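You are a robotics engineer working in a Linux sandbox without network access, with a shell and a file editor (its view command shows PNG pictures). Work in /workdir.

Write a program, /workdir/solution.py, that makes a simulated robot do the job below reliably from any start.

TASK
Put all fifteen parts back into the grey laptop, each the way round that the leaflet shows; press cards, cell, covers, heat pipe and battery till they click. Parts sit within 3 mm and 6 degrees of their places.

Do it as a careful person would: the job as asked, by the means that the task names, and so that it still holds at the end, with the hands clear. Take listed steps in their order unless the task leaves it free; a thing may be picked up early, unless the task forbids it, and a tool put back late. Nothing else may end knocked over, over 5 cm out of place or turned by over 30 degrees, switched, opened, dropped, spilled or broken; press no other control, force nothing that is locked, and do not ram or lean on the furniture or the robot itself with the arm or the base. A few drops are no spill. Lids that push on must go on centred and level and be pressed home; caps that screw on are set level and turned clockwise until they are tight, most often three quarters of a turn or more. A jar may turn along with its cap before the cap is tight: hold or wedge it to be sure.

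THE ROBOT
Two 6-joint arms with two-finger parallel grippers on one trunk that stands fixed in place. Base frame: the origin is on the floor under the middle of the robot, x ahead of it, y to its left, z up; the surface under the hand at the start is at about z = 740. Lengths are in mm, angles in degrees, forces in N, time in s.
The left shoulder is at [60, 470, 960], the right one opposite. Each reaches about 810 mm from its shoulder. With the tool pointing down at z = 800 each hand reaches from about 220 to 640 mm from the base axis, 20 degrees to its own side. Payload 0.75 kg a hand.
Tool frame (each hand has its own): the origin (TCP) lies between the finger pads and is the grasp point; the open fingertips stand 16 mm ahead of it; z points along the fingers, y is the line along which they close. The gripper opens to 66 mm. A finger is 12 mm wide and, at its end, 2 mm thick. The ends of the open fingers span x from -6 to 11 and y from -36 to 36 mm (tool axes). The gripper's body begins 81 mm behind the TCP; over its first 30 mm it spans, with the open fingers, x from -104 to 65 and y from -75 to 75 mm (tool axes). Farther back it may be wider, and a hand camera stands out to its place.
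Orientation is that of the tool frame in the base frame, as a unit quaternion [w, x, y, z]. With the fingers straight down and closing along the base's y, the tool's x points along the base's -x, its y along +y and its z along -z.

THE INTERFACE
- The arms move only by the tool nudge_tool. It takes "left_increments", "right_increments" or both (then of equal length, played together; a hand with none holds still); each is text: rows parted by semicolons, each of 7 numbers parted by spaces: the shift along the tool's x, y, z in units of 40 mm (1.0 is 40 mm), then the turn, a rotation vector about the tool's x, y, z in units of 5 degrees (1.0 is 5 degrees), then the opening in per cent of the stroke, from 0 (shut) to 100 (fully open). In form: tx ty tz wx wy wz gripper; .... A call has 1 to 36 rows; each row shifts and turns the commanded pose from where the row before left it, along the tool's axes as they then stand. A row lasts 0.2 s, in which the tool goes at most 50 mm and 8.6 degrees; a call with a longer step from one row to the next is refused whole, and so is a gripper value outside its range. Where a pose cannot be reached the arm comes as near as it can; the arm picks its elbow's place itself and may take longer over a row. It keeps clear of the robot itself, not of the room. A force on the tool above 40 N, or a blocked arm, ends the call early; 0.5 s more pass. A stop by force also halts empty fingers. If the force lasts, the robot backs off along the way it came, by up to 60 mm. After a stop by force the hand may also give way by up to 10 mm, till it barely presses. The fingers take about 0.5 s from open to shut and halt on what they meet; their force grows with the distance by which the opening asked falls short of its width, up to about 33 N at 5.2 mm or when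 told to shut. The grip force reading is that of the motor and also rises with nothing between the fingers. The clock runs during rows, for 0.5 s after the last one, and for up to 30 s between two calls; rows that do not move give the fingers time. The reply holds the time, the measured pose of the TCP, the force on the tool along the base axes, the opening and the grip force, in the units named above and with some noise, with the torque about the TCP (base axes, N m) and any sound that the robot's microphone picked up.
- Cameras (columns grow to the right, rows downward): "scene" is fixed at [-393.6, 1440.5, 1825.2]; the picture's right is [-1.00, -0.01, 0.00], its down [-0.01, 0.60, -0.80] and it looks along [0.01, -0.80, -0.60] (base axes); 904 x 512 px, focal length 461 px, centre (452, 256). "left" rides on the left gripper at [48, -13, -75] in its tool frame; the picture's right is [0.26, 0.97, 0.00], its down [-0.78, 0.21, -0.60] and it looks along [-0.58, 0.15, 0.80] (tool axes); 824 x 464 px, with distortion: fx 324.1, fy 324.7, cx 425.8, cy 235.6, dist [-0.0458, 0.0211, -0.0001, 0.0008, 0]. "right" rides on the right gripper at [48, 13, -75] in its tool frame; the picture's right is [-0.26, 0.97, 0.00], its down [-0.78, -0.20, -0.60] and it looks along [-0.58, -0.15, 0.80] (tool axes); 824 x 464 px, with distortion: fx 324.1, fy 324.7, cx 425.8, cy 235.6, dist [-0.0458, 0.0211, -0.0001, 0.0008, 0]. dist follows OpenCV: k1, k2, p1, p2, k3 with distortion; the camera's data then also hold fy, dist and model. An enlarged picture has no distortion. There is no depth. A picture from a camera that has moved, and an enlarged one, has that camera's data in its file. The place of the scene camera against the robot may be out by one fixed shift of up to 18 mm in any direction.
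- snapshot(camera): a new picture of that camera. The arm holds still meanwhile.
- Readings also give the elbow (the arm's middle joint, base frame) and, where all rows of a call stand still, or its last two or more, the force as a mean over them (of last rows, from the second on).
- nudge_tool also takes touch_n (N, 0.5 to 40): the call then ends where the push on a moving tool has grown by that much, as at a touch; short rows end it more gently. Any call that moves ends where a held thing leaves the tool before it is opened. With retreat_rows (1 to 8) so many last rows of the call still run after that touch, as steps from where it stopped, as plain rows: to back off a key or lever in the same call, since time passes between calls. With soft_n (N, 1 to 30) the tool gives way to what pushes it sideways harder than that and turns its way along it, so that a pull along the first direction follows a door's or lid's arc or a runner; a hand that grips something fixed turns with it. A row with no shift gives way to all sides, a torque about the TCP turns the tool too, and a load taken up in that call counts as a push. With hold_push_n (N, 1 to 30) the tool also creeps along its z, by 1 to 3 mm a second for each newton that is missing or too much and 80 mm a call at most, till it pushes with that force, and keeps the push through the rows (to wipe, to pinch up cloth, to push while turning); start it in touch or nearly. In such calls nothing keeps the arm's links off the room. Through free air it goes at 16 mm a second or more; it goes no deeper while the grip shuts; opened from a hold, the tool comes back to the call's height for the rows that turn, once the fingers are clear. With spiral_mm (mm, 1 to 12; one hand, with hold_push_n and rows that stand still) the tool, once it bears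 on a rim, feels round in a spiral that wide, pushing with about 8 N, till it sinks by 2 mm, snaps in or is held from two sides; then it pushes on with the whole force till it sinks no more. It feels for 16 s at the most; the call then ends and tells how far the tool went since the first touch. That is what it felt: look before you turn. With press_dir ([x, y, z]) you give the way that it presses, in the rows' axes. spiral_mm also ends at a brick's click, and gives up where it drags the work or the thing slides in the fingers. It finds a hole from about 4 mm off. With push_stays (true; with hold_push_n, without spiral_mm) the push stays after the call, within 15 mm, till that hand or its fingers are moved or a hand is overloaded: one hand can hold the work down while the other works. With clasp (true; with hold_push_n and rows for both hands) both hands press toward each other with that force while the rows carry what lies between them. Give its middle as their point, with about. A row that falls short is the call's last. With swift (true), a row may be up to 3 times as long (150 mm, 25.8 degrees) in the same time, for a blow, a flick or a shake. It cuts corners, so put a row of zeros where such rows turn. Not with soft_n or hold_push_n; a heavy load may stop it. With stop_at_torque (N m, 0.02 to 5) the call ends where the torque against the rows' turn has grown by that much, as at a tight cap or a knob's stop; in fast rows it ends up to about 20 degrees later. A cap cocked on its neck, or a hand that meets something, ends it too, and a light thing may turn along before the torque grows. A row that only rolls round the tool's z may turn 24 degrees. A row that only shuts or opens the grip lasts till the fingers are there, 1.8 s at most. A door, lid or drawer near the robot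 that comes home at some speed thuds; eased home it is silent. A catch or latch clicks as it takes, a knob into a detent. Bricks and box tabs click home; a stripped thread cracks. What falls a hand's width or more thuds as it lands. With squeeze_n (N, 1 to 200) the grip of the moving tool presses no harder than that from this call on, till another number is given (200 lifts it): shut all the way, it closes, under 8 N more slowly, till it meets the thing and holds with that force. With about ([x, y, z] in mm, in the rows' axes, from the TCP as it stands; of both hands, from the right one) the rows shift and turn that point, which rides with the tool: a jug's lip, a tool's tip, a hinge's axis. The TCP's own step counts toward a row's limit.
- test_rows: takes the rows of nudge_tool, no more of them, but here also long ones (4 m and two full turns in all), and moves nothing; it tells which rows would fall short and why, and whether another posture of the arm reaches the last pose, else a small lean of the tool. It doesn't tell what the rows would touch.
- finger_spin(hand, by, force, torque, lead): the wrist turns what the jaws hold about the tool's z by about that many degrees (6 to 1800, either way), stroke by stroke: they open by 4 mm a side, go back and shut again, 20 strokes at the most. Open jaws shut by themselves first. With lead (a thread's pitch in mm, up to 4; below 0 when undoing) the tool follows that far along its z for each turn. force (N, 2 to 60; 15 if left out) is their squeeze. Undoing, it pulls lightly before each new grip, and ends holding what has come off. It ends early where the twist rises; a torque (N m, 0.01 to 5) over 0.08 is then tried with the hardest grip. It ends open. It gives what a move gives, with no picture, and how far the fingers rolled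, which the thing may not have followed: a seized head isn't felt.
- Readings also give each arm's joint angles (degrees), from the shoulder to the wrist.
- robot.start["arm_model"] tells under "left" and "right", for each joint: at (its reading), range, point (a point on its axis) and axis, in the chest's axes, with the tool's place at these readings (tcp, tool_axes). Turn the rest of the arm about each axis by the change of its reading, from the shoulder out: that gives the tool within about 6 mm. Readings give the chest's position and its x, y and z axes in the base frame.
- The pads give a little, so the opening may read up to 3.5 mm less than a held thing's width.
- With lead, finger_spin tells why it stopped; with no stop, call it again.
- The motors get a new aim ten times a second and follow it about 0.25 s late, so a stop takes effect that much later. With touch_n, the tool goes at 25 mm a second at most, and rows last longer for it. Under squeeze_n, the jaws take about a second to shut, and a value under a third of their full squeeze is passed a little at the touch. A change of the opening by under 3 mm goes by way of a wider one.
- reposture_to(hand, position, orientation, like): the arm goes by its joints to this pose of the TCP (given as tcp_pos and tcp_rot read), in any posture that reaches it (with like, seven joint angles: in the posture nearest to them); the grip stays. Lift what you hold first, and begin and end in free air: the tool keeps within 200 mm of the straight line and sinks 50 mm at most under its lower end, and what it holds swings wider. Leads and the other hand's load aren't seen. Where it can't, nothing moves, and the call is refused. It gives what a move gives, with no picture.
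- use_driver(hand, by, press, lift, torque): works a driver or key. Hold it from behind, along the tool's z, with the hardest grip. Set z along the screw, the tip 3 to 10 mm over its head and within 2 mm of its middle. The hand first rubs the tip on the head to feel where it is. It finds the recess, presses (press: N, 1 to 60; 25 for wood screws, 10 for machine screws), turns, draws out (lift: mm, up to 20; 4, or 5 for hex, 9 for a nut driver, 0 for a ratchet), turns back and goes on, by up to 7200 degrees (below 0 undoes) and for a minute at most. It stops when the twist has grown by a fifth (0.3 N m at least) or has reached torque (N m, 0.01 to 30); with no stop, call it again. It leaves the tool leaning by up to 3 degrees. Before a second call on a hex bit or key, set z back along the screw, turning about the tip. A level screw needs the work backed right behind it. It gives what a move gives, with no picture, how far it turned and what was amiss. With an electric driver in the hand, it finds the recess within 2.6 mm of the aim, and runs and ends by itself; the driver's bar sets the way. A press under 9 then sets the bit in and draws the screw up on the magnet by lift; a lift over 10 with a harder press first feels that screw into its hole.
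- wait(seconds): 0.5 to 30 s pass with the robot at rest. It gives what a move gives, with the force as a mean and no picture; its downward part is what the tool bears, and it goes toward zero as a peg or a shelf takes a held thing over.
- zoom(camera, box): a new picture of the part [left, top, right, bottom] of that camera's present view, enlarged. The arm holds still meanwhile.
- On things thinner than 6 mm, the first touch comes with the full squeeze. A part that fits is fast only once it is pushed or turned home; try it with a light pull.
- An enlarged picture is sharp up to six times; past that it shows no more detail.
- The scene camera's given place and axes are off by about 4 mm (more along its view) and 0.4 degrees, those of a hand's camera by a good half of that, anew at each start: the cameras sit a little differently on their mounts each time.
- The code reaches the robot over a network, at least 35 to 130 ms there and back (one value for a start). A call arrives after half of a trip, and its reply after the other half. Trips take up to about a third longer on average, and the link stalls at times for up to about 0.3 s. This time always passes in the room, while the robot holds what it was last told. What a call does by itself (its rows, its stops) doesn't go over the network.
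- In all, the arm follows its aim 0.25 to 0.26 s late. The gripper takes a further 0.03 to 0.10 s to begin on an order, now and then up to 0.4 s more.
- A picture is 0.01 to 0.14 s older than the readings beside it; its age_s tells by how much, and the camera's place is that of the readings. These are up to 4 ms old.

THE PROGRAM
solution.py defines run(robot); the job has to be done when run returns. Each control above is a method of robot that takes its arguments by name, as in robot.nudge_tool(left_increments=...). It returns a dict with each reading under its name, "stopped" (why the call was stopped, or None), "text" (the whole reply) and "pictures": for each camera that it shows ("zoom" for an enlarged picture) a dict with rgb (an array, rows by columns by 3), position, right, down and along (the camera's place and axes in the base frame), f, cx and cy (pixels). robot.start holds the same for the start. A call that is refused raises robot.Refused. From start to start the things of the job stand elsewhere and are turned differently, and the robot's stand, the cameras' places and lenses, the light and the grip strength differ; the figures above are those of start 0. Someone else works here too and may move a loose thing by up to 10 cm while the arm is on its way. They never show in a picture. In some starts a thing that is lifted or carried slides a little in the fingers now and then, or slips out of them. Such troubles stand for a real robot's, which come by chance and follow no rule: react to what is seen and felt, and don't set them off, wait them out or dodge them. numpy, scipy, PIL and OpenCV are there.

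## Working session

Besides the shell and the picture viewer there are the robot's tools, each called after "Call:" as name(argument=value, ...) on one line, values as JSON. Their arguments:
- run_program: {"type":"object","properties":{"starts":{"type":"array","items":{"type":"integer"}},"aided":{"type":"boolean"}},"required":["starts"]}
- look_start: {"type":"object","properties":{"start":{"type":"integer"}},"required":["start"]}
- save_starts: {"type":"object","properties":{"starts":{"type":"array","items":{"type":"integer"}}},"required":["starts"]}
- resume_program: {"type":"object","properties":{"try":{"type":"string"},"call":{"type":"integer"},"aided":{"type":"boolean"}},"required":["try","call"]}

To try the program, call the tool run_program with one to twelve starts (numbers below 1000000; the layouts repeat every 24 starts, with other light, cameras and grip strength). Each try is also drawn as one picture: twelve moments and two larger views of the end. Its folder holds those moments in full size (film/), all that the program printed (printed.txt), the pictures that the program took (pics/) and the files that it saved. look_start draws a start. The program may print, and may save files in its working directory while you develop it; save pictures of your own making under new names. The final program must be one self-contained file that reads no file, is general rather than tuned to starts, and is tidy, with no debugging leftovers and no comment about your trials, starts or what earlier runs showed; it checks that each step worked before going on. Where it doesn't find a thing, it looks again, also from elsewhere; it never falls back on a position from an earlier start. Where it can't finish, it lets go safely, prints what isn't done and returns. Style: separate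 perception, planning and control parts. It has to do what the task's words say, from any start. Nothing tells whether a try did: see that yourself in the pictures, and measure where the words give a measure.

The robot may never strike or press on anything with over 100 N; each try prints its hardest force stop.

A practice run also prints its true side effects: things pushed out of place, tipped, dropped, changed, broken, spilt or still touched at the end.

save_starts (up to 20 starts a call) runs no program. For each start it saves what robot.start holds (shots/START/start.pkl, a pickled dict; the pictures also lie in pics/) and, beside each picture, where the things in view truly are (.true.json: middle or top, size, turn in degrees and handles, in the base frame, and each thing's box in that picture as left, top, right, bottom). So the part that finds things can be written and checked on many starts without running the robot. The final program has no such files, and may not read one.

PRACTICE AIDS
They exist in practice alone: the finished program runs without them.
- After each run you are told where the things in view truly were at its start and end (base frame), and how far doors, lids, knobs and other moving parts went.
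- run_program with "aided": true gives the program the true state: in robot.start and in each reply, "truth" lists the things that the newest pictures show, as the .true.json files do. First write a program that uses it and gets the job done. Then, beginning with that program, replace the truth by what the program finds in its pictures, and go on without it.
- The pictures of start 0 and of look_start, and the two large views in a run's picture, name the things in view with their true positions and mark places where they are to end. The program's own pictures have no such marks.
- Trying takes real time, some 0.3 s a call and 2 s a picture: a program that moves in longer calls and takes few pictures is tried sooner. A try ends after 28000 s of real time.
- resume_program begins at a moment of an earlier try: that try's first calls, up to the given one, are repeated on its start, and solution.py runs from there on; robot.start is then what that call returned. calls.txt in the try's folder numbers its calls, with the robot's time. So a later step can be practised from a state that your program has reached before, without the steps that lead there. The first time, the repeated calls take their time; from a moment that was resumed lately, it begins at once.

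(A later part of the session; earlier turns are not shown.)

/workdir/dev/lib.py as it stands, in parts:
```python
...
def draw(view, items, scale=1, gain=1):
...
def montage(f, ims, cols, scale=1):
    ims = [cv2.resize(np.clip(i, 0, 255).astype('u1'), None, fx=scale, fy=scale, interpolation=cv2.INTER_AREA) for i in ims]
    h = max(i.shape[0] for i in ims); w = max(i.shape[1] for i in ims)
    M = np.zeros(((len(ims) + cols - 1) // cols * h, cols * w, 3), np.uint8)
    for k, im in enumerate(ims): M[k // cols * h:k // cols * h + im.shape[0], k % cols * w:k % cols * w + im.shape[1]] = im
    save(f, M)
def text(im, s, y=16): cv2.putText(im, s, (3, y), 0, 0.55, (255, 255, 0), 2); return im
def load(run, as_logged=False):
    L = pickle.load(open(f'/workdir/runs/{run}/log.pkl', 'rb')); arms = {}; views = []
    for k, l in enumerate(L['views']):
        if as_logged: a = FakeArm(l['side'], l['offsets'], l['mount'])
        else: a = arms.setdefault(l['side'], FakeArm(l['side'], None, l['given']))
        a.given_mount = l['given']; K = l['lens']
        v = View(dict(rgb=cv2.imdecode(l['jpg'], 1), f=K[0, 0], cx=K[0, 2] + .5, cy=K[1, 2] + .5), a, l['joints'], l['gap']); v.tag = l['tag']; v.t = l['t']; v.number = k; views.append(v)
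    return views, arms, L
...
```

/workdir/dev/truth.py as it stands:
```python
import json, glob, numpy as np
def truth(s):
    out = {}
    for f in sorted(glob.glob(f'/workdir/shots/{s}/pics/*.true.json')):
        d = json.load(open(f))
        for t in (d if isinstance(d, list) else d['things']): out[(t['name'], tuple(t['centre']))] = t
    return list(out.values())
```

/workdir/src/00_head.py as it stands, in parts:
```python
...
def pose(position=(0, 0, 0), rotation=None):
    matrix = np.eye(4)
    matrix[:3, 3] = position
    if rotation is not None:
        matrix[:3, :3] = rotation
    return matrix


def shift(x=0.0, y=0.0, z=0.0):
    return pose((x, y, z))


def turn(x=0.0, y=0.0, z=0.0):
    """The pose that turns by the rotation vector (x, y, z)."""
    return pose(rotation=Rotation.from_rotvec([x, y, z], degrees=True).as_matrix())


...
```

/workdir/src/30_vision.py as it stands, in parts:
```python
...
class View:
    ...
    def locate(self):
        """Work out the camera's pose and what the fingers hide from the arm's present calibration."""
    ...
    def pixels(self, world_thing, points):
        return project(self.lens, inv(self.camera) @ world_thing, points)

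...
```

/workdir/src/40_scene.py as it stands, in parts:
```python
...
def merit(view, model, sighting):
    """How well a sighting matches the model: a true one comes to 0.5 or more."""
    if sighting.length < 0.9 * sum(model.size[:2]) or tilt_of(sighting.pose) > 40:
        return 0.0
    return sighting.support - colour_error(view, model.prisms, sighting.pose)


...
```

View /tmp/a.png

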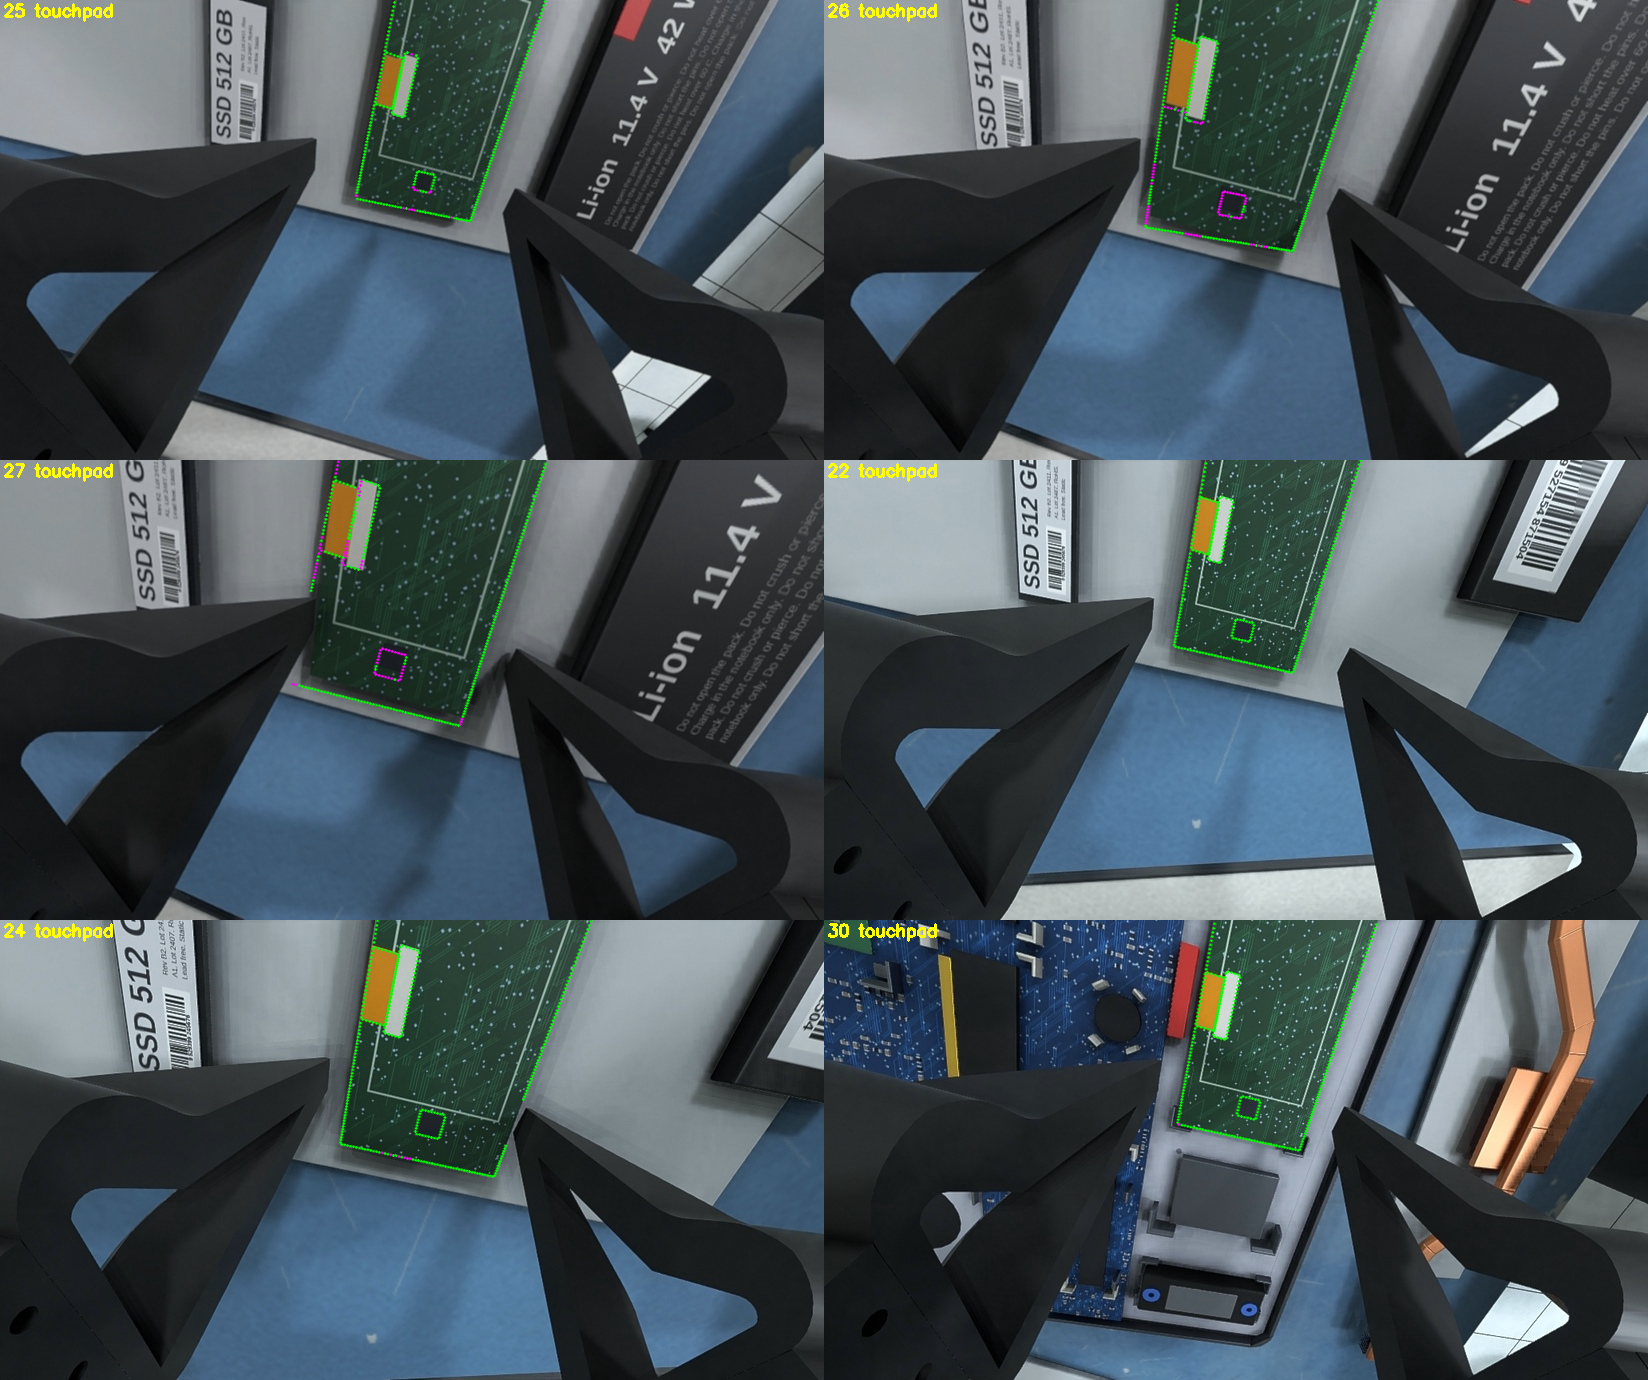

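```bash
cd /workdir; cat > /tmp/v1.py <<'E'
exec(open('/workdir/dev/lib.py').read())
views, arms, L = load('010_start20', True)
a = views[25].image[100:240, 330:500]
views, arms, L = load('010_start11', True)
b = views[30].image[0:140, 100:270]; c = views[30].image[150:290, 320:490]
d = views[53].image[60:200, 330:500]; e=views[52].image[60:200, 330:500]; f = views[42].image[100:240, 300:470]
montage('/tmp/a.png', [cv2.resize(np.clip(x*1.4,0,255), None, fx=4, fy=4, interpolation=cv2.INTER_CUBIC) for x in (a,b,c,d,e,f)], 2)
E
python /tmp/v1.py
```

```text
(no output)
```

View /tmp/a.png

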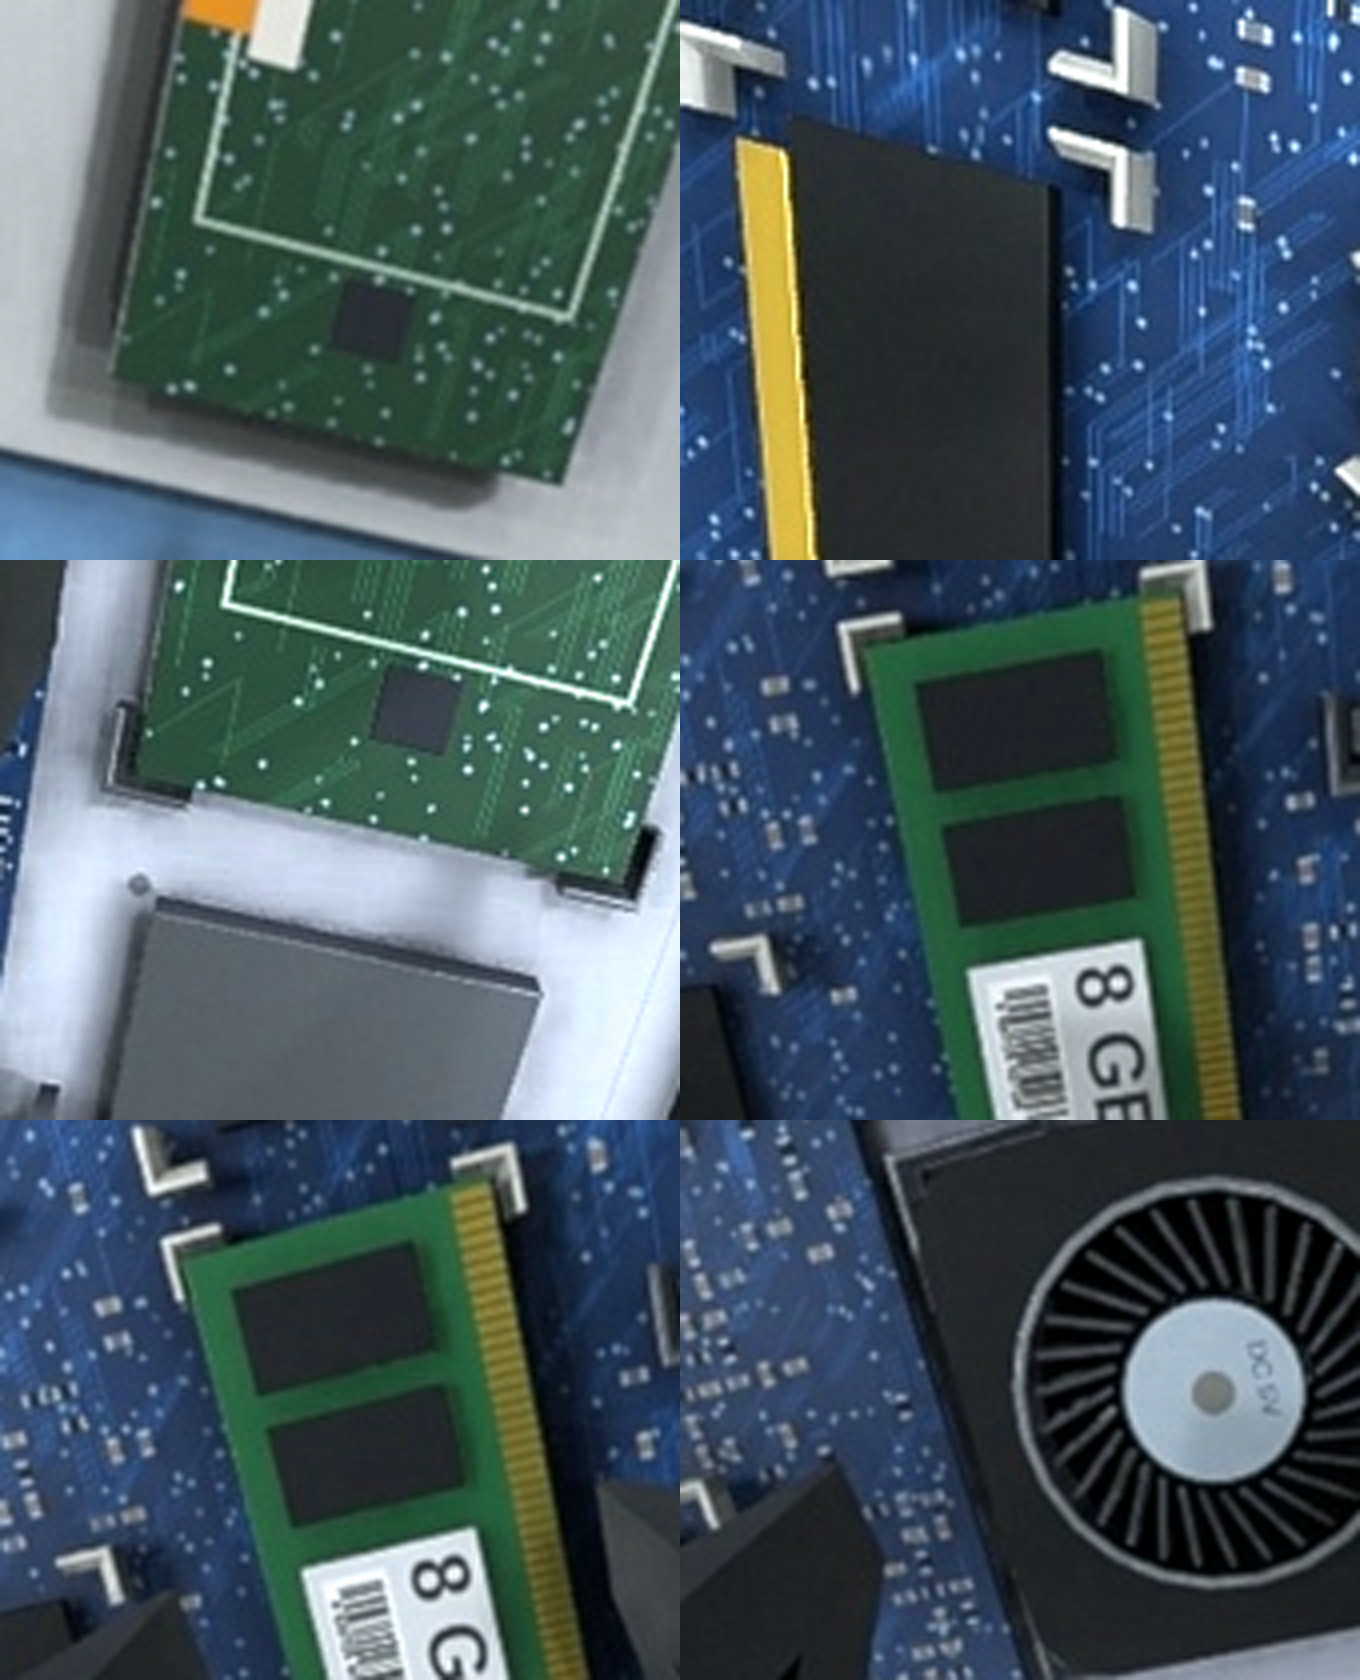

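```bash
cd /workdir; grep -o "'heard'.*" runs/012_start11/printed.txt | head -2; cat > /tmp/v2.py <<'E'
exec(open('/workdir/dev/lib.py').read())
views, arms, L = load('010_start11', True)
st = L['states'][0]
for s in ('left','right'):
    for v in views[:13]:
        if v.arm.side == s: v.arm.offsets = st['arms'][s]['offsets']; v.arm.mount = st['arms'][s]['mount']; v.locate()
T = shift(223,-265,743) @ turn(z=-80)
ims=[]
for v in views[:13]:
    p = v.pixels(T, [[0,0,0]])[0]
    if 0<p[0]<824 and 0<p[1]<464:
        s = fit(v, SPEAKER.prisms, T, (5,5,4,5,5,5), 5); print(v.number, p, s.support, s.length, s.pose[:3,3], merit(v, SPEAKER, s))
        ims.append(text(draw(v, [(SPEAKER.prisms, s.pose)]), str(v.number)))
montage('/tmp/a.png', ims, 2)
E
python /tmp/v2.py
```

```text
'heard', 'truth', 'pictures', 'arm_model']
5 [231.25 364.34] 0.0 0.0 [ 223. -265.  743.] 0.0
6 [141.68 203.4 ] 0.5787874802306766 318.8888566188384 [ 218.09 -265.13  741.06] 0.14609766956853504
```

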